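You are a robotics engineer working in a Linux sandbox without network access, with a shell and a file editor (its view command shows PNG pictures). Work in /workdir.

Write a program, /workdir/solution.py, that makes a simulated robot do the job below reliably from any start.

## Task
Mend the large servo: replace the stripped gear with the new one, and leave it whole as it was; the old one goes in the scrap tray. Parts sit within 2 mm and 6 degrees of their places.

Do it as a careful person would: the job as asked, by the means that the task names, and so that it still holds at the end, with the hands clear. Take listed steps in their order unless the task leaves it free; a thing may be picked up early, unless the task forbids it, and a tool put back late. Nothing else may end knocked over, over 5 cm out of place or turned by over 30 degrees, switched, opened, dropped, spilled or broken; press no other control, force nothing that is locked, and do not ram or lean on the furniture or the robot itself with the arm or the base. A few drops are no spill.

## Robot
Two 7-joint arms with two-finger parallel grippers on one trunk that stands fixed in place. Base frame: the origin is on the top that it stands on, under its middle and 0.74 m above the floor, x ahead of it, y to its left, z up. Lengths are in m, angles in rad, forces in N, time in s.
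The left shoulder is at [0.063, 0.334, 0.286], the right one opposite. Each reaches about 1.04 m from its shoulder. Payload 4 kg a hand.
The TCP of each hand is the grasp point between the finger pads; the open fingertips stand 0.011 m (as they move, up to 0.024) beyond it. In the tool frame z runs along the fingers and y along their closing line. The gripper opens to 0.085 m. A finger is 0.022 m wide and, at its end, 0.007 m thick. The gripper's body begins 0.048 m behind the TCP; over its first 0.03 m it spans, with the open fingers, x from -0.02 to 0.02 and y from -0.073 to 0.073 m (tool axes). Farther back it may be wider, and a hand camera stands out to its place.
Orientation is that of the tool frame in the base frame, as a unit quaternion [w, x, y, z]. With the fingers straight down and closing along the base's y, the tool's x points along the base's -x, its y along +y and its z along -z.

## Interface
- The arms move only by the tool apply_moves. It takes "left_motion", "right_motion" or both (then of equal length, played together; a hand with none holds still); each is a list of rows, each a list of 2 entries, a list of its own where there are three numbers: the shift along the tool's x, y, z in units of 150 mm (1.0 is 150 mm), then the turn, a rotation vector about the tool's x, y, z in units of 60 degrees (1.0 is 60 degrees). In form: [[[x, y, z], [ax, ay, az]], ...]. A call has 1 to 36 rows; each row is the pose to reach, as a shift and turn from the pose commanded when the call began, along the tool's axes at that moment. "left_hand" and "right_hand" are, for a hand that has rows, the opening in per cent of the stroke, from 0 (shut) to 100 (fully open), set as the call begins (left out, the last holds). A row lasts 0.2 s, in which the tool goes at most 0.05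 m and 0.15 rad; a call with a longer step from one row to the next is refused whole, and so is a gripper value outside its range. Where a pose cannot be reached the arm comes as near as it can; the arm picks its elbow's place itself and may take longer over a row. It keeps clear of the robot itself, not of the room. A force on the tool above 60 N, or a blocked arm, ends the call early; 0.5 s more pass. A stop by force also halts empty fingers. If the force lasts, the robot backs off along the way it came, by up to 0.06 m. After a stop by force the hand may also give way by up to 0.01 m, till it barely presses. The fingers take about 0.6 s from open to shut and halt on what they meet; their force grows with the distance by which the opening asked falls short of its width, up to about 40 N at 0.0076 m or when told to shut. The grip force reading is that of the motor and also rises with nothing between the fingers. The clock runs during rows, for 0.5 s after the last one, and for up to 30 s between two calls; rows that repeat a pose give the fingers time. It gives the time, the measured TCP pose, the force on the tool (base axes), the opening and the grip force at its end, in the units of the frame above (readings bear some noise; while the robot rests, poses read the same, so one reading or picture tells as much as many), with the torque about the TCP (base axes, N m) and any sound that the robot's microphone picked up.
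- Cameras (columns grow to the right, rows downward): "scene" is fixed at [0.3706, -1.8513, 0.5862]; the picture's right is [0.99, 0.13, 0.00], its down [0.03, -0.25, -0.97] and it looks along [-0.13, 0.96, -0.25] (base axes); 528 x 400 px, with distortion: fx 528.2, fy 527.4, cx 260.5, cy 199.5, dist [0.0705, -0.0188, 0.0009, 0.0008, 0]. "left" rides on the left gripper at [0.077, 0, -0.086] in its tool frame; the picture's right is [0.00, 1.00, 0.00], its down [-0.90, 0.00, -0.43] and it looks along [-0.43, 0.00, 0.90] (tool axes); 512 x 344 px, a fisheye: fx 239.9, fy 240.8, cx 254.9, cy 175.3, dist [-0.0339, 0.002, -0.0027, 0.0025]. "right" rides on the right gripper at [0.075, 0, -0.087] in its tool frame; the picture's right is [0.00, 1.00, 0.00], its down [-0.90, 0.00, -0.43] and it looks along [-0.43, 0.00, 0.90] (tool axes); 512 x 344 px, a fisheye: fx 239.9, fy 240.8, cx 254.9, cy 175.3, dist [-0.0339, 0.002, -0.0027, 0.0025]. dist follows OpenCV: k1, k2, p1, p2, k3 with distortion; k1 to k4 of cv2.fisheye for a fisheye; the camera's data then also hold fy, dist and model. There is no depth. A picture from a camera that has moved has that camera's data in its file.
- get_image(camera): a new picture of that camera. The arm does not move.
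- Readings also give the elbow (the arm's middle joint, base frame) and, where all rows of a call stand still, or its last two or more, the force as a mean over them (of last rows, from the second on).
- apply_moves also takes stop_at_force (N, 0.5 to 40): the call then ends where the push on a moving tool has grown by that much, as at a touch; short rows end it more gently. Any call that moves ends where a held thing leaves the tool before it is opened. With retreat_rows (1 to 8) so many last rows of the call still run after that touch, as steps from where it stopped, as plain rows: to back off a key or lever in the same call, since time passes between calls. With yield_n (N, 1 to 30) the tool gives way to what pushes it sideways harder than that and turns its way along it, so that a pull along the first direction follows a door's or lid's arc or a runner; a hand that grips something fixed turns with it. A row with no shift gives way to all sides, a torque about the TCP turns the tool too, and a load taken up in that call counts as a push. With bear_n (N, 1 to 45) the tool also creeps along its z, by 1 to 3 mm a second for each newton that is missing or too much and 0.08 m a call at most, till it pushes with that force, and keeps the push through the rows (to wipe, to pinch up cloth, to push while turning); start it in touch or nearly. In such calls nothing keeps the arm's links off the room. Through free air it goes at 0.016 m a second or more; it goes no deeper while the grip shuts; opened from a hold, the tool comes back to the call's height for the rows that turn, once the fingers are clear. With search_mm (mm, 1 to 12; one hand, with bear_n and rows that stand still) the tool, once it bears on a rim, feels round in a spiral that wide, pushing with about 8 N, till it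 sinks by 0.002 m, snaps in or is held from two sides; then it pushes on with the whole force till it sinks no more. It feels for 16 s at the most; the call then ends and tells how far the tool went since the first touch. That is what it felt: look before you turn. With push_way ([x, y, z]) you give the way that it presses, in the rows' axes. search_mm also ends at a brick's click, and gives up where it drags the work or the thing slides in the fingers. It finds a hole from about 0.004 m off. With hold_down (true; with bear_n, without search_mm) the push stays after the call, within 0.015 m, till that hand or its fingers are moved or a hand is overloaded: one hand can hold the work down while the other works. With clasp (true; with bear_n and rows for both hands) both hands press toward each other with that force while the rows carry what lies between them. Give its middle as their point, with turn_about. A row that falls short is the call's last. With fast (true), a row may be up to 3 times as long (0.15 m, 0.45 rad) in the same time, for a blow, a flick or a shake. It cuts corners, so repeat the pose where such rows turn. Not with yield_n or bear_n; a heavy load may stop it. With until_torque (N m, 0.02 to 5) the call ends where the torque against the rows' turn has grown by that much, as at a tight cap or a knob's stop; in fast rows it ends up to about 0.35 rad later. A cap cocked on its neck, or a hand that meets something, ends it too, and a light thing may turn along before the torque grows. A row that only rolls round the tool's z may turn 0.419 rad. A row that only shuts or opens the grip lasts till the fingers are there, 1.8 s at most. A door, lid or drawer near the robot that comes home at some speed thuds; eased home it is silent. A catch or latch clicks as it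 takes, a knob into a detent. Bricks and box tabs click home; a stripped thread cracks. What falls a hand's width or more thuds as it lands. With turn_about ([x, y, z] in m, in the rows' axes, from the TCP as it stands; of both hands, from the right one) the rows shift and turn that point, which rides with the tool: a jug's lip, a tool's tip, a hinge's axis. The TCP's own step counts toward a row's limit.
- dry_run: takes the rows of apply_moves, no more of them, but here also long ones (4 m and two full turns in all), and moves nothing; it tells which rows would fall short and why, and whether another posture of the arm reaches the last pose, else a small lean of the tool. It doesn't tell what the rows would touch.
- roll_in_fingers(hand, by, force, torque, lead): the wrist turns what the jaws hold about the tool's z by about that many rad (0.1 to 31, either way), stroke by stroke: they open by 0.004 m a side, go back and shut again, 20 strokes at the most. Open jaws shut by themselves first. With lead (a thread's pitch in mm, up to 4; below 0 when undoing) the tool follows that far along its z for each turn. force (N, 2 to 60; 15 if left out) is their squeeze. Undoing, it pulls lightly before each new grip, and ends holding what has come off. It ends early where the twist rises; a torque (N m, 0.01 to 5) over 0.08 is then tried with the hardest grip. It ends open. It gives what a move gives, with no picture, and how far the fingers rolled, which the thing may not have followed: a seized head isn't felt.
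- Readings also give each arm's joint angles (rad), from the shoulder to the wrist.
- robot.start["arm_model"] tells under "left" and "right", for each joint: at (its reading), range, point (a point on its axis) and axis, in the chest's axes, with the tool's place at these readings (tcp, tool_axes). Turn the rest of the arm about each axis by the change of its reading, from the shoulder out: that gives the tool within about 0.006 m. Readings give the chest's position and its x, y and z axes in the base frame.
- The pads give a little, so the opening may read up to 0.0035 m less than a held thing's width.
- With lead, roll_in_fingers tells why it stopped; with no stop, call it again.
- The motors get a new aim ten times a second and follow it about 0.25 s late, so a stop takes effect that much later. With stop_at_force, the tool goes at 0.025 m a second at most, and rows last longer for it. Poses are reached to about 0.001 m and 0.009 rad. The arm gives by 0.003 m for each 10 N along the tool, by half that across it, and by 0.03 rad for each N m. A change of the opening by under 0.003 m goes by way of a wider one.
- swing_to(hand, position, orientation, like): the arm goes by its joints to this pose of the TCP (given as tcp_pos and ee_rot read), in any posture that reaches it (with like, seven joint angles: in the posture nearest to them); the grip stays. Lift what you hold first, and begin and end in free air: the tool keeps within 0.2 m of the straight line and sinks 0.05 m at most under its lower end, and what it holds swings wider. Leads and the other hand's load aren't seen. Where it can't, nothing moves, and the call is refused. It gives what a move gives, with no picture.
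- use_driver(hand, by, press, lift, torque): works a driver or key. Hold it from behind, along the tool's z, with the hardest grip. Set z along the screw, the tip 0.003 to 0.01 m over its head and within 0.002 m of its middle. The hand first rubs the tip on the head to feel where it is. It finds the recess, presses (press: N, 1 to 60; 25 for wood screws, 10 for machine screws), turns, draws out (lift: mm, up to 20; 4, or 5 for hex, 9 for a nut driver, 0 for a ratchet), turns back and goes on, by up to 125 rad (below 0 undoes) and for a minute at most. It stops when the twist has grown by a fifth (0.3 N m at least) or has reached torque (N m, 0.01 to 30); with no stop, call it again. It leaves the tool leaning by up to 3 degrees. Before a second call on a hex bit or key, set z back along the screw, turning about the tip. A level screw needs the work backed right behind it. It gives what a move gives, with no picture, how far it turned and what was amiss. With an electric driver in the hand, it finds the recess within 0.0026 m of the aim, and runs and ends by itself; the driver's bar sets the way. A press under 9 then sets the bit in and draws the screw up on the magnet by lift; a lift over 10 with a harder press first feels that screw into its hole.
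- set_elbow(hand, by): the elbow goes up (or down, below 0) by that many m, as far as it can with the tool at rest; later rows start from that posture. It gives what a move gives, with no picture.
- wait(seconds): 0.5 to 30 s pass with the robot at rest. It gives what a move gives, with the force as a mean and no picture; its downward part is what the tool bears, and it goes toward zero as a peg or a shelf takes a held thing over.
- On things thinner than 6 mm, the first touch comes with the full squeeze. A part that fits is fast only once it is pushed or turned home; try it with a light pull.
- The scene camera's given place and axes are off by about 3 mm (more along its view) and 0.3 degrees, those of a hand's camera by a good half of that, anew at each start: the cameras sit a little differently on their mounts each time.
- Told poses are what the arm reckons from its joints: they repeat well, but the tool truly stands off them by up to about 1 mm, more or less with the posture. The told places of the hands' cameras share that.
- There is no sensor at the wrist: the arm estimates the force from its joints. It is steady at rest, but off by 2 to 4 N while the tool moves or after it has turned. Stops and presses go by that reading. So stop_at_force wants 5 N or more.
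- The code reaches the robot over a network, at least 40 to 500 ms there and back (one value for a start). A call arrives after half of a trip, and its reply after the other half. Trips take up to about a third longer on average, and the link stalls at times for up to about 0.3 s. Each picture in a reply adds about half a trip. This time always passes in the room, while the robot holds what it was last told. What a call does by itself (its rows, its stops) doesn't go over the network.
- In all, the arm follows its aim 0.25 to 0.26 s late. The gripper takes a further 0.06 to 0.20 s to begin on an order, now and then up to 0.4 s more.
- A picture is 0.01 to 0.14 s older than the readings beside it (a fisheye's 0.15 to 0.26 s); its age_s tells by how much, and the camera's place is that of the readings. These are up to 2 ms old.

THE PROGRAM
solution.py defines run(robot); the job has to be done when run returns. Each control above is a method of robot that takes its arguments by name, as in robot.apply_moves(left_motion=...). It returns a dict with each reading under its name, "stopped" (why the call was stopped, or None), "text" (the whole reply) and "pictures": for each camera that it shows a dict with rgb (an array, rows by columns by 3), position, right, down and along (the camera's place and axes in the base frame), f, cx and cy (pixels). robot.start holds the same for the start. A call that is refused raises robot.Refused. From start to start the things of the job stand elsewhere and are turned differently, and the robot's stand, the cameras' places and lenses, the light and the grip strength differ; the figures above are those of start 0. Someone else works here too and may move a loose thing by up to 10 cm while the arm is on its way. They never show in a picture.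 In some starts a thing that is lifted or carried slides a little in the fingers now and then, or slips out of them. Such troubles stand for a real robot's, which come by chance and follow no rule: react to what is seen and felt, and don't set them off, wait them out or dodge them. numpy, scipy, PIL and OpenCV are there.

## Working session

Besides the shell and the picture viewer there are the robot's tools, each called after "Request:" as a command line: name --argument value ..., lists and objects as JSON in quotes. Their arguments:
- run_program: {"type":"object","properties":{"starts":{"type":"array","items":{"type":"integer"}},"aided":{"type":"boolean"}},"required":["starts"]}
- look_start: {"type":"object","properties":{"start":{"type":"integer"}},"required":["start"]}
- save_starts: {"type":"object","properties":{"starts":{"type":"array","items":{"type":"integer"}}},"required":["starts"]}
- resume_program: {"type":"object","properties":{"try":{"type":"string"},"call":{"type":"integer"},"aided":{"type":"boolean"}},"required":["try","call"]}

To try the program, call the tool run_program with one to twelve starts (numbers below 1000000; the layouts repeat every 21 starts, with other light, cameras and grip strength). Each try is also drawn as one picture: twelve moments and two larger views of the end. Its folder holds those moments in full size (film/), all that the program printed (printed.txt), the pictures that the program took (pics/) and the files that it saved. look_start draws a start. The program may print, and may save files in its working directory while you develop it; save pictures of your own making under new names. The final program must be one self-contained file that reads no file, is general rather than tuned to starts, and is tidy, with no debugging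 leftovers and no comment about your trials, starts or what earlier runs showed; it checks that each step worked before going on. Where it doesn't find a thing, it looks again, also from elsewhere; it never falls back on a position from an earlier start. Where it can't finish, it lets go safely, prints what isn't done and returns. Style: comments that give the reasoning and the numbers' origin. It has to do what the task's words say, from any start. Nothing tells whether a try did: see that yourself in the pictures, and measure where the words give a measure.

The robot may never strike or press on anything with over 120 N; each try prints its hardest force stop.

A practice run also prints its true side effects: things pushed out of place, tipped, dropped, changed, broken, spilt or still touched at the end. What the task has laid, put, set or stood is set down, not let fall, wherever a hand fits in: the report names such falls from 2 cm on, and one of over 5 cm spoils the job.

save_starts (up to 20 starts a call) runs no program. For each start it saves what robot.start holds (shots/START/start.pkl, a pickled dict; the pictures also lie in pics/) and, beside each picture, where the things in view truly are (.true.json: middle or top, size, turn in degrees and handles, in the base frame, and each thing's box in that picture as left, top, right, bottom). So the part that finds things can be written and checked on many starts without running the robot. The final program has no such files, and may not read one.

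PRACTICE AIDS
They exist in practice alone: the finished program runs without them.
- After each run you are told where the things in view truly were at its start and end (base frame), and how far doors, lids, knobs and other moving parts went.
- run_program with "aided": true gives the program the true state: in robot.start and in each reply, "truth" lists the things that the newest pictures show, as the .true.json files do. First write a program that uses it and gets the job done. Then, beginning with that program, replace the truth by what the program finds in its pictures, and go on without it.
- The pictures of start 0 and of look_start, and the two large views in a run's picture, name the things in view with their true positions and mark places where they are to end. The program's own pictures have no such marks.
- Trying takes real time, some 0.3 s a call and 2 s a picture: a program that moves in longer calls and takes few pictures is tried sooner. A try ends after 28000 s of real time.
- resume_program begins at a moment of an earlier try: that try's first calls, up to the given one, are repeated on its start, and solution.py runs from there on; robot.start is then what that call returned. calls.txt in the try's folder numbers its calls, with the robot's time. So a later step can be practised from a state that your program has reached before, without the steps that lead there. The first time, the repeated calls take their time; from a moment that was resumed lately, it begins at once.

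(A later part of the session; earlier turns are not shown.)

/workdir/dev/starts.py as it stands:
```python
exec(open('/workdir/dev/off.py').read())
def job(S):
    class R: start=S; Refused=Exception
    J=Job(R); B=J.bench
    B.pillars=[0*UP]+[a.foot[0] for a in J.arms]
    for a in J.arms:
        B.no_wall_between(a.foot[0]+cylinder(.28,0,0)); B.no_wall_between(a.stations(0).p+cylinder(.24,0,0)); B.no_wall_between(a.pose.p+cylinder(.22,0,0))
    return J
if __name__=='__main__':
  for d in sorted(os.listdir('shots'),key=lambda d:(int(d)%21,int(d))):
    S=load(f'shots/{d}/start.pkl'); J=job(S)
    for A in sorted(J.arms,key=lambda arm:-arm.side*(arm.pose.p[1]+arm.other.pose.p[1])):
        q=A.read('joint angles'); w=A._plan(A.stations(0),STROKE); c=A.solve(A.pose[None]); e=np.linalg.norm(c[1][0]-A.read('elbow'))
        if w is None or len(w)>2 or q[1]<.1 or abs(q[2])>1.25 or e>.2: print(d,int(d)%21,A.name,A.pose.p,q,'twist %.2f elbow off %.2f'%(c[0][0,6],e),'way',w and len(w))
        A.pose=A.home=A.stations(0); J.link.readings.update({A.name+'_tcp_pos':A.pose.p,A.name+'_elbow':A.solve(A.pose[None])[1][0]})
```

```bash
cd /workdir && cat dev/insl.py; cat dev/x_debug.py; grep -h "sees_seated" runs/04[67]_*/log.txt | head -90
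```

```text
"""insl.py glob name : heights (mm over goal) after each feel / search of every insert"""
import sys,glob,re
for f in sorted(glob.glob(f'runs/{sys.argv[1]}/log.txt')):
    cur=None; slide=''
    for l in open(f):
        if 'DROP slide' in l: slide=re.sub(' +',' ',l[l.rindex('['):].strip())
        m=re.search(r'  insert ([a-z ]+) \[([^\]]*)\]',l)
        if m: cur=[m[1],[float(x) for x in m[2].split()],[],slide]; slide=''; continue
        if cur and (m:=re.search(r' [lr] (feel|search)<insert\S* \d+ \[([^\]]*)\].* w ([\d.]+)',l)):
            p=[float(x) for x in m[2].split()]; g=cur[1]
            cur[2].append(f"{m[1][0]}{p[2]-g[2]:.1f}"+(f"/{((p[0]-g[0])**2+(p[1]-g[1])**2)**.5:.1f}w{m[3]}" if m[1]=='search' else '')+('*' if 'snap' in l else ''))
        elif cur and ('let_go' in l or 'TROUBLE' in l):
            if re.search(sys.argv[2],cur[0]): print('\n'+f.split('/')[1].replace('_start','_'),cur[0][:6],cur[3],*cur[2][1:],'HOME' if 'let_go' in l else 'FAIL',end=' ')
            cur=None
        if (m:=re.search(r'sees_seated ([a-z ]+) (\w+) (\d+) (\[[^\]]*\]) (.*)',l)) and re.search(sys.argv[2],m[1]): print('|',m[2][0],m[4].replace("'",''),re.sub(r'.*z \[(\S+), .*tilt',r'\1',m[5]),end=' ')
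print()
import pickle as _pk, time as _tm, traceback as _tb, sys as _sys
_run=run
def run(robot):
    np.set_printoptions(precision=1,suppress=True,linewidth=250)
    F=open('log.txt','w'); V=[]; S=dict(n=0,truth={},t=0)
    def log(*a): print(f"[{S['n']} {S['t']:.0f}s]",*a,file=F,flush=True)
    globals()['log']=log
    class R:
        Refused=robot.Refused; start=robot.start
        def __getattr__(s,k):
            def call(**kw):
                o=getattr(robot,k)(**kw); S['n']+=1; S['t']=o.get('time',S['t'])
                if k=='get_image': S['truth']={t['name']:t for t in o.get('truth') or []}; S['raw']=o.get('truth')
                if k=='set_elbow': log('   set_elbow',o[kw['hand']+'_joint angles'],o[kw['hand']+'_tcp_pos'],[t[:200] for t in o['text'].split('\n') if not t.startswith(('left','right','chest','time'))])
                return o
            return call
    def mm(p): return None if p is None else f"{p.p*1000} yaw {np.degrees(p.yaw):.1f} tilt {np.degrees(p.tilt):.1f}"
    def tru(n):
        t=S['truth'].get(n); return t and f"TRUE {t['centre']} z {t['foot_top_z']} yaw {t['yaw']} tilt {t['tilt']}"
    def hook(c,name,after=None,before=None):
        f=getattr(c,name)
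        def g(s,*a,**k):
            if before: before(s,*a,**k)
            r=f(s,*a,**k)
            if after: after(r,s,*a,**k)
            return r
        setattr(c,name,g)
    def play(r,s,poses,opening=None,**o):
        fr=_sys._getframe(2); names=[]
        while fr and len(names)<3:
            if fr.f_code.co_name not in('g','_follow','travel_to_best'): names.append(fr.f_code.co_name)
            fr=fr.f_back
        e=np.linalg.norm(s.solve(s.measured[None])[1][0]-s.read('elbow'))
        ex=[t[:70] for t in s.link.readings['text'].split('\n') if t.startswith(('heard','the ','stopped'))]
        log('   ',s.name[0],'<'.join(names),len(poses),mm(s.measured),'err',(s.measured.p-s.pose.p)*1000,'F',s.read('wrist_force'),f'w {s.width*1000:.1f} elb {e*1000:.0f}','q',' '.join('%.2f'%q for q in s.read('joint angles')[[1,2,4,5,6]]),*ex)
    hook(Arm,'_play',play)
    hook(Trouble,'__init__',before=lambda s,*a: log('TROUBLE',*a, '|', [t[:200] for t in J[0].link.readings['text'].split('\n') if not t.startswith(('left','right','chest','time'))]))
    J=[]; hook(Job,'__init__',lambda r,s,*a: J.append(s))
    def look(v,s,arm):
        P=dict(v.picture); P.update(tcp=v.tool.p,R=v.tool.R,w=arm.width,arm=arm.name,truth=S.get('raw'),mount=arm.mount,call=S['n'],part=arm.part and arm.part.name,held=arm.part and (arm.held.p,arm.held.R),
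            poses={t.name:(t.pose.p,t.pose.R) for t in s.bench.things if t.pose is not None}); V.append(P)
        log('  look',len(V)-1,arm.name,*( ['holding',mm(arm.measured*arm.held),tru(arm.part.name)] if arm.part else []))
    hook(Scout,'look',look)
    BF=globals().setdefault('_BF',best_fit); cnt=[0]
    def bf(v,t,*a,**k):
        r=BF(v,t,*a,**k); cnt[0]=cnt[0]+1 if len(a)>3 else 0
        if len(a)<3 or cnt[0]==3: log('  best_fit',t.name,mm(r),f'match {agreement(v,t,r):.2f}',tru(t.name))
        return r
    globals()['best_fit']=bf
    hook(Scout,'confirm',lambda r,s,v,t,*a,**k: log('  confirm',t.name,r,mm(t.pose),'match %.2f sight %.2f'%s.unhidden(s.views[-1:],t,(t.pose or t.last_pose).apply(t.middle)[2])[0].agreement(t,t.pose or t.last_pose),tru(t.name)))
    hook(Scout,'sees_gear_in',lambda r,s,t: log('  in_tray',r,tru('stripped gear')))
    hook(Scout,'sees_seated',lambda r,s,t,sv: log('  sees_seated',t.name,r,len(V)-1,['%.2f'%agreement([v.against_deck(sv)],t,t.pose) for v in s.views[-1 if r else -3:]],tru(t.name)))
    RW=globals().setdefault('_RW',roundabout_way)
    def rw(a,b,*c):
        t=_tm.process_time(); r=RW(a,b,*c); log('  roundabout',r and len(r),f'{_tm.process_time()-t:.1f}s',a*100,b*100); return r
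    globals()['roundabout_way']=rw
    hook(Arm,'_plan',lambda r,s,g,o: min(g.p[2],s.pose.p[2])<TALLEST<max(g.p[2],s.pose.p[2]) and log('  cross',r and (len(r)==3 and r[1][2]==max(r[0][2],r[2][2])),s.name,s.pose.p*1000,g.p*1000))
    hook(Arm,'refuses',lambda r,s,p: r and log('  refuses',mm(p),s.link.readings['text'][24:130]))
    hook(Scout,'find_servo',lambda r,s,t,*a: log('servo',mm(t.pose),tru('gear cover')))
    hook(Scout,'calibrate',lambda r,s,arm,t,*a: log('calibrated',arm.name,arm.mount*1000,mm(t.pose),tru('gear cover')))
    hook(Scout,'find_part',lambda r,s,t,*a,**k: log('found',t.name,mm(t.pose),tru(t.name)))
    hook(Job,'persist',before=lambda s,f,*p: log('STEP',f.__name__,*[q.name for q in p],f'cpu {_tm.process_time():.0f}'))
    hook(Job,'look_over',lambda r,s: log('  look_over',['%.2f'%agreement(s.scout.views[-1:],p,s.seat(p)) for p in s.parts[:2]],'pops',s.link.pops,'snaps',s.link.snaps,[(t['name'],t['centre'],t['foot_top_z'],t['tilt']) for t in S['raw'] or [] if t['name'] in [p.name for p in s.parts]]))
    hook(Job,'insert',before=lambda s,a,p,g,*r: log('  insert',p.name,mm(g)))
    try: globals().get('_test',_run)(R())
    except BaseException: log(_tb.format_exc()); print(_tb.format_exc()[-600:])
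    finally:
        log('END',f'cpu {_tm.process_time():.0f}'); _pk.dump(V,open('views.pkl','wb'))
[168 299s]     l travel<look_at<sees_seated 5 [ 134.5 -215.9  137.4] yaw 60.0 tilt 165.7 err [ 0.4 -0.5  0. ] F [-0.1 -0.6 -1.6] w 85.0 elb 58 q 0.64 0.40 -0.57 0.83 -1.96
[169 299s]   sees_seated new gear True 29 ['0.72'] TRUE [0.123, -0.233, 0.06] z [0.052, 0.068] yaw 144.0 tilt 0
[185 341s]     l travel<look_at<sees_seated 5 [ 141.9 -203.1  142.2] yaw 30.2 tilt 165.7 err [ 0.   1.  -1.7] F [-1.8 -0.7 -1.1] w 84.9 elb 32 q 0.66 0.24 -0.48 0.99 -1.49
[186 342s]     l travel<look_at<sees_seated 2 [ 141.8 -203.5  143.9] yaw 30.1 tilt 165.7 err [-0.1  0.6  0. ] F [-1.  -0.8 -0.4] w 84.9 elb 32 q 0.66 0.24 -0.48 0.98 -1.49
[189 345s]     l travel<look_at<sees_seated 11 [ 177.  -211.6  144.6] yaw -53.1 tilt 175.3 err [-0.2  0.3 -1.1] F [0.  0.4 1. ] w 84.9 elb 13 q 0.71 -0.04 -0.06 1.04 -0.36
[190 347s]     l travel<look_at<sees_seated 7 [ 193.8 -214.2  146. ] yaw -90.2 tilt 179.9 err [ 0.1  0.5 -0.5] F [-1.5 -1.3  2.6] w 84.9 elb 29 q 0.74 -0.15 0.11 1.10 0.17
[193 351s]     l travel<look_at<sees_seated 11 [ 125.5 -118.1   93.3] yaw -166.0 tilt 162.7 err [-0.   0.3  0.1] F [-2.8 -1.5  6.1] w 84.9 elb 131 q 0.79 -0.68 0.22 0.87 1.41
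[195 356s]     l travel<look_at<sees_seated 13 [ 112.9 -196.4  144. ] yaw 119.9 tilt 165.7 err [-0.2  0.   0.1] F [-4.  -1.1  7.6] w 84.9 elb 52 q 0.57 -0.30 0.45 0.70 2.31
[196 356s]   sees_seated output gear False 33 ['0.22', '0.22', '0.22'] TRUE [0.228, -0.178, 0.016] z [-0.008, 0.04] yaw 116.0 tilt 45
[257 461s]     l travel<look_at<sees_seated 9 [ 175.1 -203.6  140.5] yaw -150.0 tilt 179.9 err [-0.5  0.1  0.5] F [-0.1 -3.   0.5] w 85.0 elb 37 q 0.72 -0.20 0.15 1.05 1.15
[258 461s]   sees_seated new gear True 46 ['0.91'] TRUE [0.123, -0.233, 0.06] z [0.052, 0.068] yaw 144.0 tilt 0
[277 514s]     l travel<look_at<sees_seated 5 [ 141.4 -202.4  142. ] yaw 29.7 tilt 165.5 err [-0.5  1.7 -1.9] F [ 0.3 -1.3 -2.3] w 85.0 elb 44 q 0.67 0.32 -0.53 1.01 -1.44
[278 515s]     l travel<look_at<sees_seated 2 [ 141.8 -203.9  143.5] yaw 30.2 tilt 165.6 err [-0.1  0.2 -0.4] F [ 0.3 -0.9 -0.9] w 85.0 elb 44 q 0.67 0.32 -0.53 1.01 -1.45
[281 519s]     l travel<look_at<sees_seated 11 [ 177.2 -211.9  145.5] yaw -52.8 tilt 175.8 err [ 0.  -0.  -0.2] F [-0.3 -0.1 -0.2] w 85.0 elb 4 q 0.70 0.07 -0.13 1.05 -0.32
[282 521s]     l travel<look_at<sees_seated 7 [ 193.9 -214.6  146.1] yaw -90.1 tilt 179.7 err [ 0.2  0.1 -0.4] F [-2.1 -1.   1.4] w 85.0 elb 16 q 0.74 -0.07 0.05 1.11 0.21
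[285 524s]     l travel<look_at<sees_seated 11 [ 168.9 -173.1  145.9] yaw -172.5 tilt 179.6 err [-0.2  0.1 -0.6] F [-2.5 -1.2  2.2] w 85.0 elb 74 q 0.68 -0.43 0.32 1.04 1.40
[286 526s]     l travel<look_at<sees_seated 7 [ 158.5 -154.5  146.7] yaw 150.0 tilt 179.4 err [-0.2 -0.5  0.2] F [-2.9 -1.9  4.7] w 85.0 elb 105 q 0.69 -0.62 0.44 1.05 1.93
[288 528s]   sees_seated output gear False 50 ['0.35', '0.37', '0.38'] TRUE [0.136, -0.208, 0.069] z [0.052, 0.086] yaw 136.0 tilt 0
[316 577s]     l travel<look_at<sees_seated 4 [ 124.2 -163.5  140.5] yaw 0.1 tilt 179.8 err [0.6 0.2 0.5] F [-1.4 -2.4  0.7] w 85.0 elb 4 q 0.61 0.02 -0.01 0.96 -1.43
[317 577s]   sees_seated new gear True 55 ['0.85'] TRUE [0.123, -0.233, 0.06] z [0.052, 0.068] yaw 144.0 tilt 0
[332 602s]     l travel<look_at<sees_seated 5 [ 142.4 -204.8  144.7] yaw 30.3 tilt 165.8 err [ 0.5 -0.7  0.8] F [-0.1  1.6 -0.1] w 84.9 elb 3 q 0.65 0.02 -0.31 0.95 -1.62
[333 602s]   sees_seated output gear True 57 ['0.92'] TRUE [0.123, -0.214, 0.069] z [0.052, 0.086] yaw 137.0 tilt 0
[390 761s]     l travel<look_at<sees_seated 7 [ 134.5 -196.6  143.7] yaw 60.1 tilt 165.6 err [ 0.3 -0.2 -0.2] F [ 2.7 -1.6 -7. ] w 85.0 elb 39 q 0.58 0.30 -0.49 0.78 -2.00
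[391 761s]   sees_seated output gear True 63 ['0.94'] TRUE [0.123, -0.215, 0.069] z [0.052, 0.086] yaw 118.0 tilt 0
[415 808s]     l travel<look_at<sees_seated 3 [ 123.9 -209.9  142.7] yaw -90.0 tilt 166.1 err [ 0.3 -0.3 -0.4] F [ 1.1  0.2 -1.2] w 85.0 elb 24 q 0.57 0.20 -0.24 0.67 0.34
[416 808s]   sees_seated gear cover True 65 ['0.90'] TRUE [0.123, -0.23, 0.062] z [0.049, 0.075] yaw 90.0 tilt 0
[468 945s]     l travel<look_at<sees_seated 6 [ 183.4 -230.8  146.1] yaw -179.8 tilt 179.6 err [-0.2 -0.1  0.3] F [-0.8 -1.6  6.9] w 85.0 elb 69 q 0.80 -0.41 0.31 1.15 1.57
[469 945s]   sees_seated gear cover True 71 ['0.90'] TRUE [0.123, -0.23, 0.062] z [0.049, 0.075] yaw 90.0 tilt 0
[128 207s]     r travel<look_at<sees_seated 9 [177.6  33.3 139.9] yaw -29.8 tilt 179.8 err [ 0.5 -0.4 -0.1] F [ 0.7 -1.7 -0.1] w 85.0 elb 49 q 0.41 0.44 -0.24 0.79 -1.53
[129 207s]   sees_seated new gear True 23 ['0.80'] TRUE [0.177, 0.033, 0.06] z [0.052, 0.068] yaw -15.0 tilt 0
[145 238s]     r travel<look_at<sees_seated 5 [194.4   3.8 143.5] yaw -30.1 tilt 165.6 err [-0.8 -0.4 -0.4] F [ 0.7  2.  -1.9] w 85.0 elb 33 q 0.37 0.33 -0.50 0.83 -1.07
[148 242s]     r travel<look_at<sees_seated 15 [187.5  32.7 144. ] yaw 60.1 tilt 165.5 err [ 0.  -0.2  0.1] F [ 1.   1.8 -2.3] w 85.0 elb 2 q 0.55 0.03 -0.06 1.13 -0.11
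[151 246s]     r travel<look_at<sees_seated 14 [158.5  25.6 144.1] yaw 150.0 tilt 165.6 err [-0.2  0.4  0.2] F [ 0.3  2.2 -3.8] w 85.0 elb 42 q 0.45 -0.27 0.42 0.94 0.80
[152 246s]   sees_seated output gear False 27 ['0.22', '0.22', '0.22'] TRUE [0.284, 0.015, 0.013] z [-0.009, 0.035] yaw -59.0 tilt 113
[130 270s]     l travel<look_at<sees_seated 4 [172.3 516.6 139.3] yaw 90.2 tilt 179.7 err [-0.6 -0.3 -0.7] F [-0.4  0.9  0.6] w 85.0 elb 5 q 0.08 0.33 -0.05 0.62 -0.47
[131 270s]   sees_seated new gear True 24 ['0.76'] TRUE [0.173, 0.517, 0.06] z [0.052, 0.068] yaw -173.0 tilt 0
[147 317s]     l travel<look_at<sees_seated 6 [162.3 553.1 144.3] yaw 119.9 tilt 166.0 err [-0.2 -1.   0.4] F [ 0.3  0.9 -0.9] w 85.0 elb 40 q 0.26 0.52 -0.36 0.89 -0.40
[150 322s]     l travel<look_at<sees_seated 14 [190.9 545.2 144.7] yaw 30.1 tilt 165.7 err [-0.4 -1.2  0.8] F [-1.4  0.3 -0.9] w 85.0 elb 15 q 0.29 0.21 0.06 0.91 0.38
[151 324s]     l travel<look_at<sees_seated 2 [191.1 546.8 143.7] yaw 30.1 tilt 165.7 err [-0.2  0.4 -0.2] F [-1.1 -0.7 -1.2] w 85.0 elb 16 q 0.30 0.21 0.06 0.91 0.39
[154 329s]     l travel<look_at<sees_seated 15 [183.3 518.6 143.6] yaw -60.1 tilt 165.9 err [-0.3  0.9 -0.3] F [-0.5  0.8 -1.3] w 85.0 elb 6 q 0.07 -0.03 0.45 0.60 1.33
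[155 329s]   sees_seated output gear False 28 ['0.22', '0.22', '0.22'] TRUE [0.244, 0.793, 0.009] z [-0.008, 0.027] yaw -60.0 tilt 113
[251 523s]     l travel<look_at<sees_seated 14 [172.7 517.2 139.6] yaw -0.1 tilt 179.9 err [-0.2  0.3 -0.4] F [ 1.1 -2.   0.1] w 84.8 elb 5 q 0.08 0.02 -0.00 0.62 1.04
[252 523s]   sees_seated new gear True 49 ['0.82'] TRUE [0.173, 0.517, 0.06] z [0.052, 0.068] yaw -173.0 tilt 0
[268 560s]     l travel<look_at<sees_seated 7 [194.1 536.1 143.2] yaw -0.1 tilt 165.7 err [ 0.   0.2 -0.7] F [ 0.  -0.1 -1.4] w 85.0 elb 1 q 0.25 0.06 0.21 0.84 0.64
[271 565s]     l travel<look_at<sees_seated 14 [172.3 557.2 143.7] yaw 89.8 tilt 165.7 err [-0.7  0.3 -0.2] F [ 1.8  0.6 -1.4] w 85.0 elb 33 q 0.31 0.38 -0.23 0.94 -0.12
[274 570s]     l travel<look_at<sees_seated 11 [149.9 584.6 145.5] yaw 172.5 tilt 175.7 err [-0.3 -0.1 -0.2] F [ 1.7  2.  -2.2] w 85.0 elb 54 q 0.25 0.71 -0.25 0.79 -1.45
[275 572s]     l travel<look_at<sees_seated 7 [138.3 596.4 145.9] yaw -150.0 tilt 179.8 err [ 0.3 -0.1 -0.6] F [ 0.8  2.9 -0.5] w 85.0 elb 65 q 0.24 0.89 -0.29 0.72 -2.02
[276 572s]   sees_seated output gear False 53 ['0.23', '0.22', '0.22'] TRUE [0.348, 0.579, 0.009] z [-0.013, 0.031] yaw -64.0 tilt 113
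[413 868s]     l travel<look_at<sees_seated 8 [173.1 516.5 138.9] yaw -0.2 tilt 180.0 err [ 0.2 -0.4 -1.1] F [-1.7 -3.1 -0.2] w 85.0 elb 17 q 0.10 -0.31 0.05 0.62 0.97
[414 868s]   sees_seated new gear True 82 ['0.80'] TRUE [0.173, 0.517, 0.06] z [0.052, 0.068] yaw -173.0 tilt 0
[429 899s]     l travel<look_at<sees_seated 7 [193.4 535.9 144.1] yaw -0.1 tilt 165.7 err [-0.7  0.   0.2] F [ 0.2 -1.  -1.2] w 85.0 elb 24 q 0.26 -0.21 0.29 0.86 0.53
[430 899s]   sees_seated output gear True 84 ['0.90'] TRUE [0.173, 0.536, 0.069] z [0.052, 0.086] yaw -61.0 tilt 0
[479 1029s]     l travel<look_at<sees_seated 6 [207.8 596.  146.9] yaw 150.0 tilt 179.8 err [-0.2 -0.5  0.4] F [ 0.5  0.4 -1.4] w 85.0 elb 49 q 0.26 0.62 -0.23 0.73 -1.28
[480 1029s]   sees_seated output gear True 90 ['0.90'] TRUE [0.173, 0.535, 0.069] z [0.052, 0.086] yaw -82.0 tilt 0
[496 1067s]     l travel<look_at<sees_seated 10 [173.  519.9 146.1] yaw 29.9 tilt 179.9 err [0.1 0.  0.4] F [-1.1 -0.5 -1. ] w 84.8 elb 1 q 0.07 0.14 -0.02 0.65 0.54
[497 1067s]   sees_seated gear cover True 92 ['0.92'] TRUE [0.173, 0.52, 0.062] z [0.049, 0.075] yaw 90.0 tilt 0
[142 283s]     r travel<look_at<sees_seated 4 [127.2  33.8 140.2] yaw 59.8 tilt 179.7 err [0.6 0.3 0.2] F [-0.2  0.2  1.1] w 85.0 elb 22 q 0.38 -0.13 0.08 0.77 -0.42
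[143 283s]   sees_seated new gear True 22 ['0.83'] TRUE [0.127, 0.033, 0.06] z [0.052, 0.068] yaw 147.0 tilt 0
[159 316s]     r travel<look_at<sees_seated 5 [147.3  15.5 144. ] yaw 0.0 tilt 165.6 err [-0.2  1.   0.1] F [-1.3 -0.2 -2.4] w 85.0 elb 2 q 0.41 0.03 -0.30 0.89 -0.91
[162 320s]     r travel<look_at<sees_seated 14 [126.7  36.4 143.9] yaw 90.1 tilt 165.5 err [0.2 0.9 0. ] F [ 0.  -2.2 -3.1] w 85.0 elb 46 q 0.55 -0.27 0.18 1.12 -0.01
[165 324s]     r travel<look_at<sees_seated 11 [115.7  18.2 174.2] yaw 159.5 tilt 172.3 err [0.2 1.1 0.3] F [ 0.9 -3.8 -2.7] w 85.0 elb 66 q 0.35 -0.55 0.39 0.93 0.92
[166 327s]     r travel<look_at<sees_seated 10 [107.6   4.  143.6] yaw -149.8 tilt 165.7 err [-0.7  0.  -0.3] F [ 0.2 -4.  -2.5] w 85.0 elb 77 q 0.33 -0.68 0.72 0.70 1.37
[167 327s]   sees_seated output gear False 26 ['0.27', '0.23', '0.23'] TRUE [0.264, 0.016, 0.009] z [-0.013, 0.031] yaw -110.0 tilt 113
[255 485s]     r travel<look_at<sees_seated 5 [126.6  32.6 140.2] yaw -30.3 tilt 179.7 err [-0.  -0.9  0.2] F [-1.2  3.3  1.8] w 84.8 elb 30 q 0.37 0.30 -0.15 0.76 -1.75
[256 485s]   sees_seated new gear True 44 ['0.82'] TRUE [0.127, 0.033, 0.06] z [0.052, 0.068] yaw 150.0 tilt 0
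[272 517s]     r travel<look_at<sees_seated 7 [147.4  14.5 143.6] yaw 0.0 tilt 165.6 err [-0.1  0.  -0.3] F [ 0.5  1.2 -0.9] w 85.0 elb 5 q 0.41 0.01 -0.30 0.89 -0.92
[275 521s]     r travel<look_at<sees_seated 14 [126.6  35.4 143.1] yaw 90.1 tilt 165.9 err [ 0.1 -0.1 -0.8] F [ 0.5 -3.2 -1.4] w 85.0 elb 50 q 0.55 -0.29 0.19 1.11 -0.03
[278 525s]     r travel<look_at<sees_seated 11 [103.2  63.3 145.2] yaw 172.3 tilt 175.6 err [-0.1  0.2 -0.5] F [ 0.7 -2.5 -3.3] w 85.0 elb 108 q 0.56 -0.68 0.41 0.98 1.14
[280 529s]     r travel<look_at<sees_seated 7 [ 91.5  75.2 146.5] yaw -149.9 tilt 179.7 err [-0.   0.1  0. ] F [ 1.3 -1.6 -3. ] w 85.0 elb 64 q 0.47 -0.43 0.26 0.85 1.93
[281 529s]   sees_seated output gear False 48 ['0.57', '0.41', '0.48'] TRUE [0.14, 0.017, 0.07] z [0.05, 0.09] yaw -67.0 tilt 19
[320 598s]     r travel<look_at<sees_seated 10 [126.1  33.4 140.5] yaw 150.2 tilt 179.7 err [-0.5 -0.1  0.5] F [ 1.5 -1.  -3.5] w 85.0 elb 1 q 0.37 0.05 -0.02 0.75 1.25
[321 598s]   sees_seated new gear True 57 ['0.84'] TRUE [0.127, 0.033, 0.06] z [0.052, 0.068] yaw 150.0 tilt 0
[336 626s]     r travel<look_at<sees_seated 5 [145.   25.1 143.3] yaw 30.3 tilt 165.8 err [ 0.3  0.1 -0.6] F [-3.1 -1.1  0.4] w 85.0 elb 76 q 0.51 0.57 -0.45 1.09 -0.27
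[337 626s]   sees_seated output gear True 59 ['0.87'] TRUE [0.127, 0.015, 0.069] z [0.052, 0.086] yaw -69.0 tilt 0
[388 778s]     r travel<look_at<sees_seated 6 [162.1  75.4 147.1] yaw -29.9 tilt 179.7 err [0.6 0.3 0.6] F [ 0.  -0.1  0.3] w 85.0 elb 33 q 0.45 0.29 -0.17 0.85 -1.67
[389 778s]   sees_seated output gear True 65 ['0.89'] TRUE [0.127, 0.014, 0.069] z [0.052, 0.086] yaw -74.0 tilt 0
[406 815s]     r travel<look_at<sees_seated 4 [126.9  30.8 146.3] yaw 89.8 tilt 179.8 err [0.3 0.3 0.5] F [0.3 0.9 0.3] w 85.0 elb 46 q 0.38 -0.34 0.18 0.79 -0.01
[407 815s]   sees_seated gear cover True 67 ['0.90'] TRUE [0.127, 0.03, 0.062] z [0.049, 0.075] yaw -90.0 tilt 0
[130 224s]     r travel<look_at<sees_seated 4 [126.8  33.1 140. ] yaw 60.1 tilt 179.8 err [ 0.  -0.3  0. ] F [-0.6 -0.4 -0.6] w 84.8 elb 12 q 0.37 0.16 -0.09 0.76 -0.24
[131 224s]   sees_seated new gear True 23 ['0.86'] TRUE [0.127, 0.033, 0.06] z [0.052, 0.068] yaw -137.0 tilt 0
[147 255s]     r travel<look_at<sees_seated 5 [144.8  24.9 143.8] yaw 29.8 tilt 166.0 err [-0.1  0.  -0.1] F [-1.1 -0.7 -1.1] w 85.0 elb 27 q 0.48 0.23 -0.29 1.04 -0.46
[150 260s]     r travel<look_at<sees_seated 14 [116.   32.6 143.7] yaw 120.0 tilt 165.5 err [-0.2  0.  -0.2] F [ 3.4 -0.3 -0.5] w 85.0 elb 16 q 0.50 -0.07 0.19 1.05 0.44
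[153 264s]     r travel<look_at<sees_seated 16 [107.8   3.4 143.9] yaw -150.3 tilt 165.5 err [-0.7 -0.5  0. ] F [ 8.   0.  -0.6] w 85.0 elb 39 q 0.28 -0.36 0.58 0.63 1.51
[154 264s]   sees_seated output gear False 27 ['0.22', '0.22', '0.23'] TRUE [0.251, 0.005, 0.009] z [-0.008, 0.027] yaw -99.0 tilt 113
[267 458s]     r travel<look_at<sees_seated 5 [127.3  32.5 140.3] yaw -30.0 tilt 179.9 err [ 0.5 -0.9  0.3] F [-2.9 -1.6 -1.5] w 85.0 elb 20 q 0.37 0.22 -0.12 0.76 -1.79
[268 458s]   sees_seated new gear True 50 ['0.82'] TRUE [0.127, 0.033, 0.06] z [0.052, 0.068] yaw -136.0 tilt 0
[284 500s]     r travel<look_at<sees_seated 7 [144.    2.6 143.8] yaw -30.1 tilt 165.8 err [-0.9 -1.3 -0.1] F [-0.6  1.6 -0.4] w 85.0 elb 1 q 0.32 0.05 -0.40 0.73 -1.31
[285 501s]     r travel<look_at<sees_seated 2 [145.4   3.7 143.2] yaw -29.9 tilt 165.5 err [ 0.5 -0.2 -0.7] F [-0.6  1.6  0.1] w 85.0 elb 1 q 0.32 0.04 -0.41 0.72 -1.29
[288 506s]     r travel<look_at<sees_seated 15 [137.   32.8 143.7] yaw 60.1 tilt 165.8 err [-0.2  0.2 -0.2] F [ 0.6  2.4 -0.3] w 85.0 elb 43 q 0.54 -0.25 0.05 1.09 -0.34
[291 510s]     r travel<look_at<sees_seated 14 [108.1  24.5 143.7] yaw 150.1 tilt 165.5 err [-0.4 -0.4 -0.2] F [5.1 2.5 1.1] w 85.0 elb 82 q 0.49 -0.54 0.52 1.01 0.56
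```

```bash
cd /workdir && sed -n 1,128p dev/p3*.py; sed -n 195,240p dev/p3*.py
```

```text
# ======================================================================
# Seeing
# ======================================================================

# The green bench top in a picture in which white things come out grey. Each picture is
# scaled to this, which takes out the light's strength and the camera's colour cast.
BENCH_COLOUR = np.array([93.0, 118.0, 96.0], np.float32)


def ramp(value, zero, one):
    return np.clip((value - zero) / (one - zero), 0, 1)


def sample(image, pixels):
    """The image at these (..., 2) pixel places; 0 outside it."""
    grid = pixels.reshape(len(pixels), -1, 2).astype(np.float32)
    values = cv2.remap(image, grid, None, cv2.INTER_LINEAR)
    return values.reshape(pixels.shape[:-1] + image.shape[2:])


def disc(radius):
    """A round kernel with this radius in cells."""
    span = np.arange(-int(np.ceil(radius)), int(np.ceil(radius)) + 1)
    return (np.hypot(*np.meshgrid(span, span)) <= radius).astype(np.uint8)


def blot(image, pixels):
    cv2.fillConvexPoly(image, cv2.convexHull(np.round(pixels).astype(np.int32)), 0)


class View:
    """A hand camera's picture. mount is the correction of that camera's place, in the tool frame."""

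    def __init__(self, picture, tool, opening, mount, bare_points, pillars):
        self.picture, self.tool, self.mount = picture, tool, mount
        self.axes = np.array([picture["right"], picture["down"], picture["along"]], float)
        rgb = cv2.GaussianBlur(picture["rgb"].astype(np.float32), (0, 0), 0.7)
        self.seen = self._unhidden(opening, pillars)
        pixels = self.project(bare_points)
        bench = sample(rgb, pixels)[sample(self.seen, pixels) > 0.99] + 1
        if len(bench) > 20:
            # Some of these points are hidden behind things, and are less green for it.
            green = np.log(bench) @ [-0.5, 1, -0.5]
            rgb *= BENCH_COLOUR / np.median(bench[green > np.percentile(green, 80) - 0.08], axis=0)
        self.bright = rgb.mean(2) / BENCH_COLOUR.mean()
        # Ratios of the channels don't change in a shadow; the 6 keeps the grain of dark pixels down.
        red, green, blue = cv2.split(np.log(rgb + 6))
        self.red_green, self.green_blue = red - green, green - blue
        self._likeness = {}

    @property
    def position(self):
        return self.picture["position"] + self.tool.R @ self.mount

    def scale(self, point):
        """Pixels to a metre there."""
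        return self.picture["f"] / np.linalg.norm(point - self.position)

    def project(self, points):
        x, y, z = np.moveaxis((points - self.position) @ self.axes.T, -1, 0)
        aside = np.hypot(x, y) + 1e-9
        angle = np.minimum(np.arctan2(aside, z), 1.5)
        scale = angle * np.polyval(np.r_[self.picture["dist"][::-1], 1], angle ** 2) / aside
        return np.stack([self.picture["cx"] + self.picture["f"] * x * scale,
                         self.picture["cy"] + self.picture["fy"] * y * scale], -1)

    def _unhidden(self, opening, pillars):
        """1 where the picture shows the room: inside the lens's circle, and beside the fingers
        and the pillars (the trunk and the arms' feet, which are as grey as a gear)."""
        rows, columns = self.picture["rgb"].shape[:2]
        seen = np.zeros((rows, columns), np.float32)
        cv2.circle(seen, (round(self.picture["cx"]), round(self.picture["cy"])), columns // 2 - 6, 1, -1)
        half, tip = opening / 2, finger_reach(opening)
        pad = list(itertools.product((-0.011, 0.011), (half, half + 0.007), (tip - 0.001, tip - 0.04)))
        back = list(itertools.product((-0.008, 0.008), (half, half + 0.016), (tip - 0.006, tip - 0.04)))
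        links = [(x, y, z) for x in (-0.021, 0.021) for y, z in
                 ((half, tip - 0.04), (half + 0.034, tip - 0.046), (0.075, -0.06), (0.004, -0.07))]
        palm = list(itertools.product((-0.021, 0.021), (0, 0.04), (-0.046, -0.075)))
        for corners, side in itertools.product((pad, back, links, palm), (-1, 1)):
            blot(seen, self.project(self.tool.apply(np.multiply(corners, [1, side, 1]))))
        for a, b, radius in pillars:
            for centre in np.linspace(a, b, 2 + int(1.5 * np.linalg.norm(np.subtract(a, b)) / radius)):
                sight = unit(centre - self.position)
                if sight @ self.axes[2] > 0.2:
                    blot(seen, self.project(Pose(centre, turn(tip_over(sight))).apply(cylinder(2 * radius, 0, 0))))
        return cv2.erode(seen, disc(1))

    def past(self, things, level):
        """This view, less what these things hide of anything that lies at this height."""
        view = copy.copy(self)
        view.seen = self.seen.copy()
        for thing in things:
            for corners in map(thing.pose.apply, thing.pieces):
                if corners[:, 2].max() > level and (unit(corners - self.position) @ self.axes[2]).min() > 0.1:
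                    corners[:, 2] = np.maximum(corners[:, 2], level)
                    blot(view.seen, self.project(corners + 0.002 * unit(corners - corners.mean(0))))
        return view

    def against_deck(self, servo):
        """This view, with only white counting as plain: that is 2.5 times as bright as the servo's grey deck."""
        view = copy.copy(self)
        edges = np.array(list(itertools.product(np.linspace(-0.027, 0.027, 10), (-0.012, 0.012), [DECK])))
        deck = np.percentile(sample(self.bright, self.project(servo.pose.apply(edges))), 40) + 0.01
        view._likeness = {"plain": self.likeness("plain") * ramp(self.bright / deck, 1.15, 1.5)}
        return view

    def likeness(self, colour):
        """From 0 to 1, how much each pixel looks like this colour. Each ramp lies halfway
        between the readings of that material and of the ones it has to be told from."""
        if colour not in self._likeness:
            rg, gb = self.red_green, self.green_blue
            green, warm = (gb - rg) / 2, rg + gb
            if colour == "bench":
                like = ramp(green, 0.08, 0.15) * ramp(np.abs(warm), 0.4, 0.3) * ramp(self.bright, 0.1, 0.2)
            elif colour == "steel":
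                like = ramp(green, 0.16, 0.06) * ramp(warm, 0.55, 0.3) * ramp(warm, -0.45, -0.22)
            elif colour == "plain":     # the white and the grey plastic; deep shade makes them brownish
                like = (ramp(green, 0.17, 0.09) * ramp(warm - 0.15 * ramp(self.bright, 0.5, 0.3), 0.55, 0.35)
                        * ramp(warm, -0.25, -0.08) * ramp(self.bright, 0.08, 0.2))
            elif colour == "red":
                like = ramp(rg, 0.2, 0.6) * ramp(gb - 0.5 * rg, 0.25, 0.0)
            elif colour == "blue":
                like = ramp(warm, -0.25, -0.45) * ramp(gb, 0.0, -0.15)
            else:   # the yellow plastic and the brass differ only in brightness
                like = ramp(gb, 0.35, 0.8) * ramp(rg - 0.5 * gb, 0.15, -0.05) * ramp(rg, -0.1, 0.05)
            self._likeness[colour] = like.astype(np.float32)
        return self._likeness[colour]

        """From 0 to 1, how well a hole shows; from over 60 degrees aside, or under 3 pixels wide, it doesn't."""
        x, z, diameter, way = hole
        point = pose.apply([x, 0, z])
        return (ramp(way * pose.axis @ unit(self.position - point), 0.5, 0.75)
                * ramp(diameter * self.scale(point), 3, 4.5) * sample(self.seen, self.project(point[None]))[0])

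    def silhouette(self, pieces, pose):
        inside = np.zeros(self.seen.shape, np.uint8)
        for piece in pieces:
            pixels = self.project(pose.apply(piece))
            pixels -= 0.5 * unit(pixels - pixels.mean(0))      # the filling adds half a pixel
            cv2.fillConvexPoly(inside, cv2.convexHull(np.round(16 * pixels).astype(np.int32)), 1, shift=4)
        return inside

    def agreement(self, thing, pose, roughly=False):
        """Overlap (0 to 1) of the silhouette with the thing's colour in and 4 mm round it,
        and the share of the silhouette that is in sight. Unless roughly, its holes count too."""
        inside, hub = self.silhouette(thing.pieces, pose), self.silhouette(thing.hubs, pose)
        rim = cv2.dilate(inside, disc(min(0.004 * self.scale(pose.p) + 1, 12))) - inside
        like = np.where(hub, inside, self.likeness(thing.colour)) * self.seen
        in_sight = (inside * self.seen).sum()
        overlap = (inside * like).sum() / (in_sight + (rim * like).sum() + 1)
        for hole in () if roughly else thing.holes:
            if weight := self.faces(hole, pose):
                overlap *= 1 + weight * (0.35 * self.dot(thing, hole, pose, 0.0005)[3][0] - 0.25)
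        return overlap, in_sight / (inside.sum() + 1.0)


def agreement(views, thing, pose, roughly=False):
    overlap, in_sight = np.array([view.agreement(thing, pose, roughly) for view in views]).T
    return overlap @ in_sight / max(in_sight.sum(), 0.3 * len(views))


def fit(views, members, pose, leeway, reach=0.008, axes=np.eye(3), mount=None):
    """Move a pose until the silhouettes of its members, (thing, pose in that frame), lie on
    the edges in the views.

    leeway: how far it may be off along and about the three axes (m, rad; 0 holds it fixed).
    mount: a camera's correction, which is then found too, in place.
    """
    leeway = np.r_[leeway, np.full(3, 0.0 if mount is None else 0.002), 0.5]
    pivot = members[0][1].apply(members[0][0].middle)
    total = np.zeros(10)       # in units of the leeway; the last is how far colours bleed outward, in pixels
    for within in np.geomspace(reach, 0.0012, 7):
        rows, misses, weights = [], [], []
        for view, (thing, offset) in itertools.product(views, members):
```

```bash
cd /workdir && cat dev/park.py; ls runs/*/views.pkl | wc -l; ls runs/04*/views.pkl | wc -l; grep -h "  sees_seated " runs/04[67]_*/log.txt | sed -E 's/^\[[^]]*\] +sees_seated //; s/TRUE.*z /z /' | awk '{print}' | sort | cut -c1-110 | sed -E "s/ (True|False) [0-9]+ / \1 /" | sed -E 's/yaw [-0-9.]+//' | sort | uniq -c | head -120
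```

```text
"""park.py run view part : rebuild the job's state at a view and show what take + park would choose"""
import sys; A=sys.argv[1:]; sys.argv=['x','x']
exec(open('/workdir/dev/tight.py').read())
def state(run,at):
    V=load(f'/workdir/runs/{run}/views.pkl'); n=int(run.split('start')[1])
    J=job(load(f'/workdir/shots/{n%21}/start.pkl')); B=J.bench; B.pillars=[0*UP]+[a.foot[0] for a in J.arms]
    for a in J.arms:
        B.no_wall_between(a.foot[0]+cylinder(.28,0,0)); a.home=a.stations(30)
    for P in V[:at+1]:
        v=View(P,Pose(P['tcp'],P['R']),P['w'],P['mount'],B.bare_points(),TRUNK+[a.foot for a in J.arms]); J.scout.bare=J.scout.bare[-2:]+[B.carve(v)]
    for t in B.things:
        t.pose=Pose(*V[at]['poses'][t.name]) if t.name in V[at]['poses'] else None; t.seated=t.pose is not None and t.pose.p[2]>.04
    if V[at]['arm']=='right': J.arms.reverse()
    J.main.pose=Pose(V[at]['tcp'],V[at]['R'])
    return J
def grab(J,part):
    J.bench.ignored=[part]; print([J.leans_to_land(a,part) for a in J.arms])
    o=min([o for a in J.arms for o in J.offers_to_move(a,part)],key=lambda o:o.efforts.min()+8*J.arms.index(o.arm)); arm=o.arm; i=np.argmin(o.efforts+2*arm.distance(o.hovers))
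    arm.part,arm.held=part,o.grasps[i].inverse(); J.link.readings[arm.name+'_grip_width']=o.width; part.lose(); print('held axis',arm.held.axis,'w',o.width,arm.name); return arm
if A:
    J=state(A[0],int(A[1])); part=getattr(J,A[2]); arm=grab(J,part)
    if A[3:]: J.scout.bare=[J.bench.carved==0]
    spots,costs=J.parking_spots(part,arm,J.main); tools,eff=J.landings(arm,spots,costs); k=len(eff)//len(spots)
    for j in np.flatnonzero(np.isfinite(costs)):
        i=j*k+np.argmin(eff[j*k:j*k+k]); print((spots[j][:2]*1e3).round(),'cost %.1f eff %.1f tilt left %.0f'%(costs[j],eff[i],np.degrees((tools[i]*arm.held).tilt)))
    h=J.bench.heights(); im=np.dstack([np.minimum(h,.3)/.3*200+55*(h>0),120*np.any(J.scout.bare,0)+40*(J.bench.carved==0),0*h]).astype(np.uint8)
    for t in J.bench.known(): im[footprint(t.pose.apply(t.corners))]=(90,90,255)
    im[cells_under(spots)]=255
    save('/tmp/v.png',[cv2.resize(im[20:150,55:330][::-1,::-1],None,fx=2.5,fy=2.5,interpolation=0)],1)
114
44
      7 gear cover True ['0.90'] z [0.049, 0.075]  tilt 0
      2 gear cover True ['0.91'] z [0.049, 0.075]  tilt 0
      1 gear cover True ['0.92'] z [0.049, 0.075]  tilt 0
      1 gear cover True ['0.93'] z [0.049, 0.075]  tilt 0
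      1 new gear True ['0.69'] z [0.052, 0.068]  tilt 0
      1 new gear True ['0.71'] z [0.052, 0.068]  tilt 0
      2 new gear True ['0.72'] z [0.052, 0.068]  tilt 0
      3 new gear True ['0.73'] z [0.052, 0.068]  tilt 0
      1 new gear True ['0.75'] z [0.052, 0.068]  tilt 0
      2 new gear True ['0.76'] z [0.052, 0.068]  tilt 0
      3 new gear True ['0.77'] z [0.052, 0.068]  tilt 0
      1 new gear True ['0.79'] z [0.052, 0.068]  tilt 0
      2 new gear True ['0.80'] z [0.052, 0.068]  tilt 0
      1 new gear True ['0.81'] z [0.052, 0.068]  tilt 0
      9 new gear True ['0.82'] z [0.052, 0.068]  tilt 0
      7 new gear True ['0.83'] z [0.052, 0.068]  tilt 0
      4 new gear True ['0.84'] z [0.052, 0.068]  tilt 0
      8 new gear True ['0.85'] z [0.052, 0.068]  tilt 0
      4 new gear True ['0.86'] z [0.052, 0.068]  tilt 0
      3 new gear True ['0.87'] z [0.052, 0.068]  tilt 0
      2 new gear True ['0.88'] z [0.052, 0.068]  tilt 0
      1 new gear True ['0.91'] z [0.052, 0.068]  tilt 0
      1 new gear True ['0.92'] z [0.052, 0.068]  tilt 0
      1 output gear False ['0.22', '0.22', '0.22'] z [-0.007, 0.039]  tilt 44
      2 output gear False ['0.22', '0.22', '0.22'] z [-0.008, 0.027]  tilt 113
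      2 output gear False ['0.22', '0.22', '0.22'] z [-0.008, 0.04]  tilt 45
      1 output gear False ['0.22', '0.22', '0.22'] z [-0.009, 0.035]  tilt 113
      1 output gear False ['0.22', '0.22', '0.22'] z [-0.012, 0.03]  tilt 113
      1 output gear False ['0.22', '0.22', '0.23'] z [-0.008, 0.027]  tilt 113
      1 output gear False ['0.22', '0.22', '0.23'] z [-0.012, 0.03]  tilt 113
      2 output gear False ['0.23', '0.22', '0.22'] z [-0.013, 0.031]  tilt 113
      1 output gear False ['0.23', '0.23', '0.23'] z [-0.013, 0.031]  tilt 113
      1 output gear False ['0.27', '0.23', '0.23'] z [-0.013, 0.031]  tilt 113
      1 output gear False ['0.35', '0.37', '0.38'] z [0.052, 0.086]  tilt 0
      1 output gear False ['0.57', '0.41', '0.48'] z [0.05, 0.09]  tilt 19
      1 output gear True ['0.82'] z [0.052, 0.086]  tilt 0
      2 output gear True ['0.85'] z [0.052, 0.086]  tilt 0
      3 output gear True ['0.86'] z [0.052, 0.086]  tilt 0
      4 output gear True ['0.87'] z [0.052, 0.086]  tilt 0
      5 output gear True ['0.88'] z [0.052, 0.086]  tilt 0
      2 output gear True ['0.89'] z [0.052, 0.086]  tilt 0
      8 output gear True ['0.90'] z [0.052, 0.086]  tilt 0
      3 output gear True ['0.91'] z [0.052, 0.086]  tilt 0
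      4 output gear True ['0.92'] z [0.052, 0.086]  tilt 0
      1 output gear True ['0.94'] z [0.052, 0.086]  tilt 0
```

```bash
cd /workdir && head -30 dev/tight.py; ls dev
```

```text
__name__='x'
exec(open('/workdir/dev/starts.py').read())
def setup(d,p,yaw,main):
    J=job(load(f'/workdir/shots/{d}/start.pkl')); B=J.bench; B.carved[:]=0; B.indoors[:]=True
    J.servo.pose=Pose([*p,0],turn_z(np.radians(yaw)))
    for a in J.arms: a.home=a.stations(30)
    for q in J.parts: q.seated=False
    if main=='right': J.arms.reverse()
    return J
def show(J,part):
    J.bench.ignored=[part]
    o=J.offer_to_mount(part); print('mount',np.isfinite(o.efforts).sum(),o.efforts.min())
    for a in J.arms:
        O=sorted(J.offers_to_move(a,part),key=lambda o:o.efforts.min())
        for o in O[:6]:
            i=np.argmin(o.efforts); T=part.pose*o.grasps[i]
            if np.isfinite(o.efforts[i]): print(a.name,'n',np.isfinite(o.efforts).sum(),'e %.1f w %.0f op %.0f'%(o.efforts[i],o.width*1e3,o.opening*1e3),o.sure,T.p*1e3,'yaw %.0f'%np.degrees(T.yaw),T.axis)
if len(sys.argv)<2:
    J=setup(16,(.127,.03),-90,'right'); J.cover.pose=Pose([.196,.05,0],turn_z(np.radians(-95))); show(J,J.cover)
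    J=setup(0,(.123,-.23),90,'left'); J.new.pose=Pose([.058,-.268,0]); show(J,J.new)
    J=setup(0,(.123,-.23),90,'left'); J.output.pose=resting(J.output,np.array([-.02,-.038,0]),turn_z(np.radians(-117))@turn_y(1.9)); show(J,J.output)
cam.py
chk_1012_end.png
chk_1021_film.png
chk_1021_touch.png
chk_2112.png
chk_2134.png
chk_6308.png
chk_6308b.png
chk_6316.png
chk_6321.png
chk_map.png
chk_misc.png
chk_train.png
cov.py
cov4.py
cover.py
cover2.py
cover3.py
e1.py
e2.py
e3.py
e4.py
e5.py
ed.py
evalgear.py
fake.py
feas.py
final.py
fk.py
held.py
held2.py
hem.py
ins.py
insl.py
jit.py
jit2.py
lg.sh
lib0.py
mapchk.py
mapchk2.py
mk.sh
mont.py
off.py
p1_geom.py
p2_parts.py
p3_vision.py
p4_bench.py
p5_motion.py
p6_scout.py
p7_job.py
park.py
park2.py
pl.py
plate.py
plate2.py
pm.py
probe.py
replay.py
ring.py
ring2.py
shade.py
starts.py
sum.sh
tent.py
tight.py
train.py
vv.py
where.py
x_debug.py
x_drop.py
x_flip.py
x_slide.py
x_slide2.py
x_survey.py
x_t.py
x_tight.py
x_yaw.py
```

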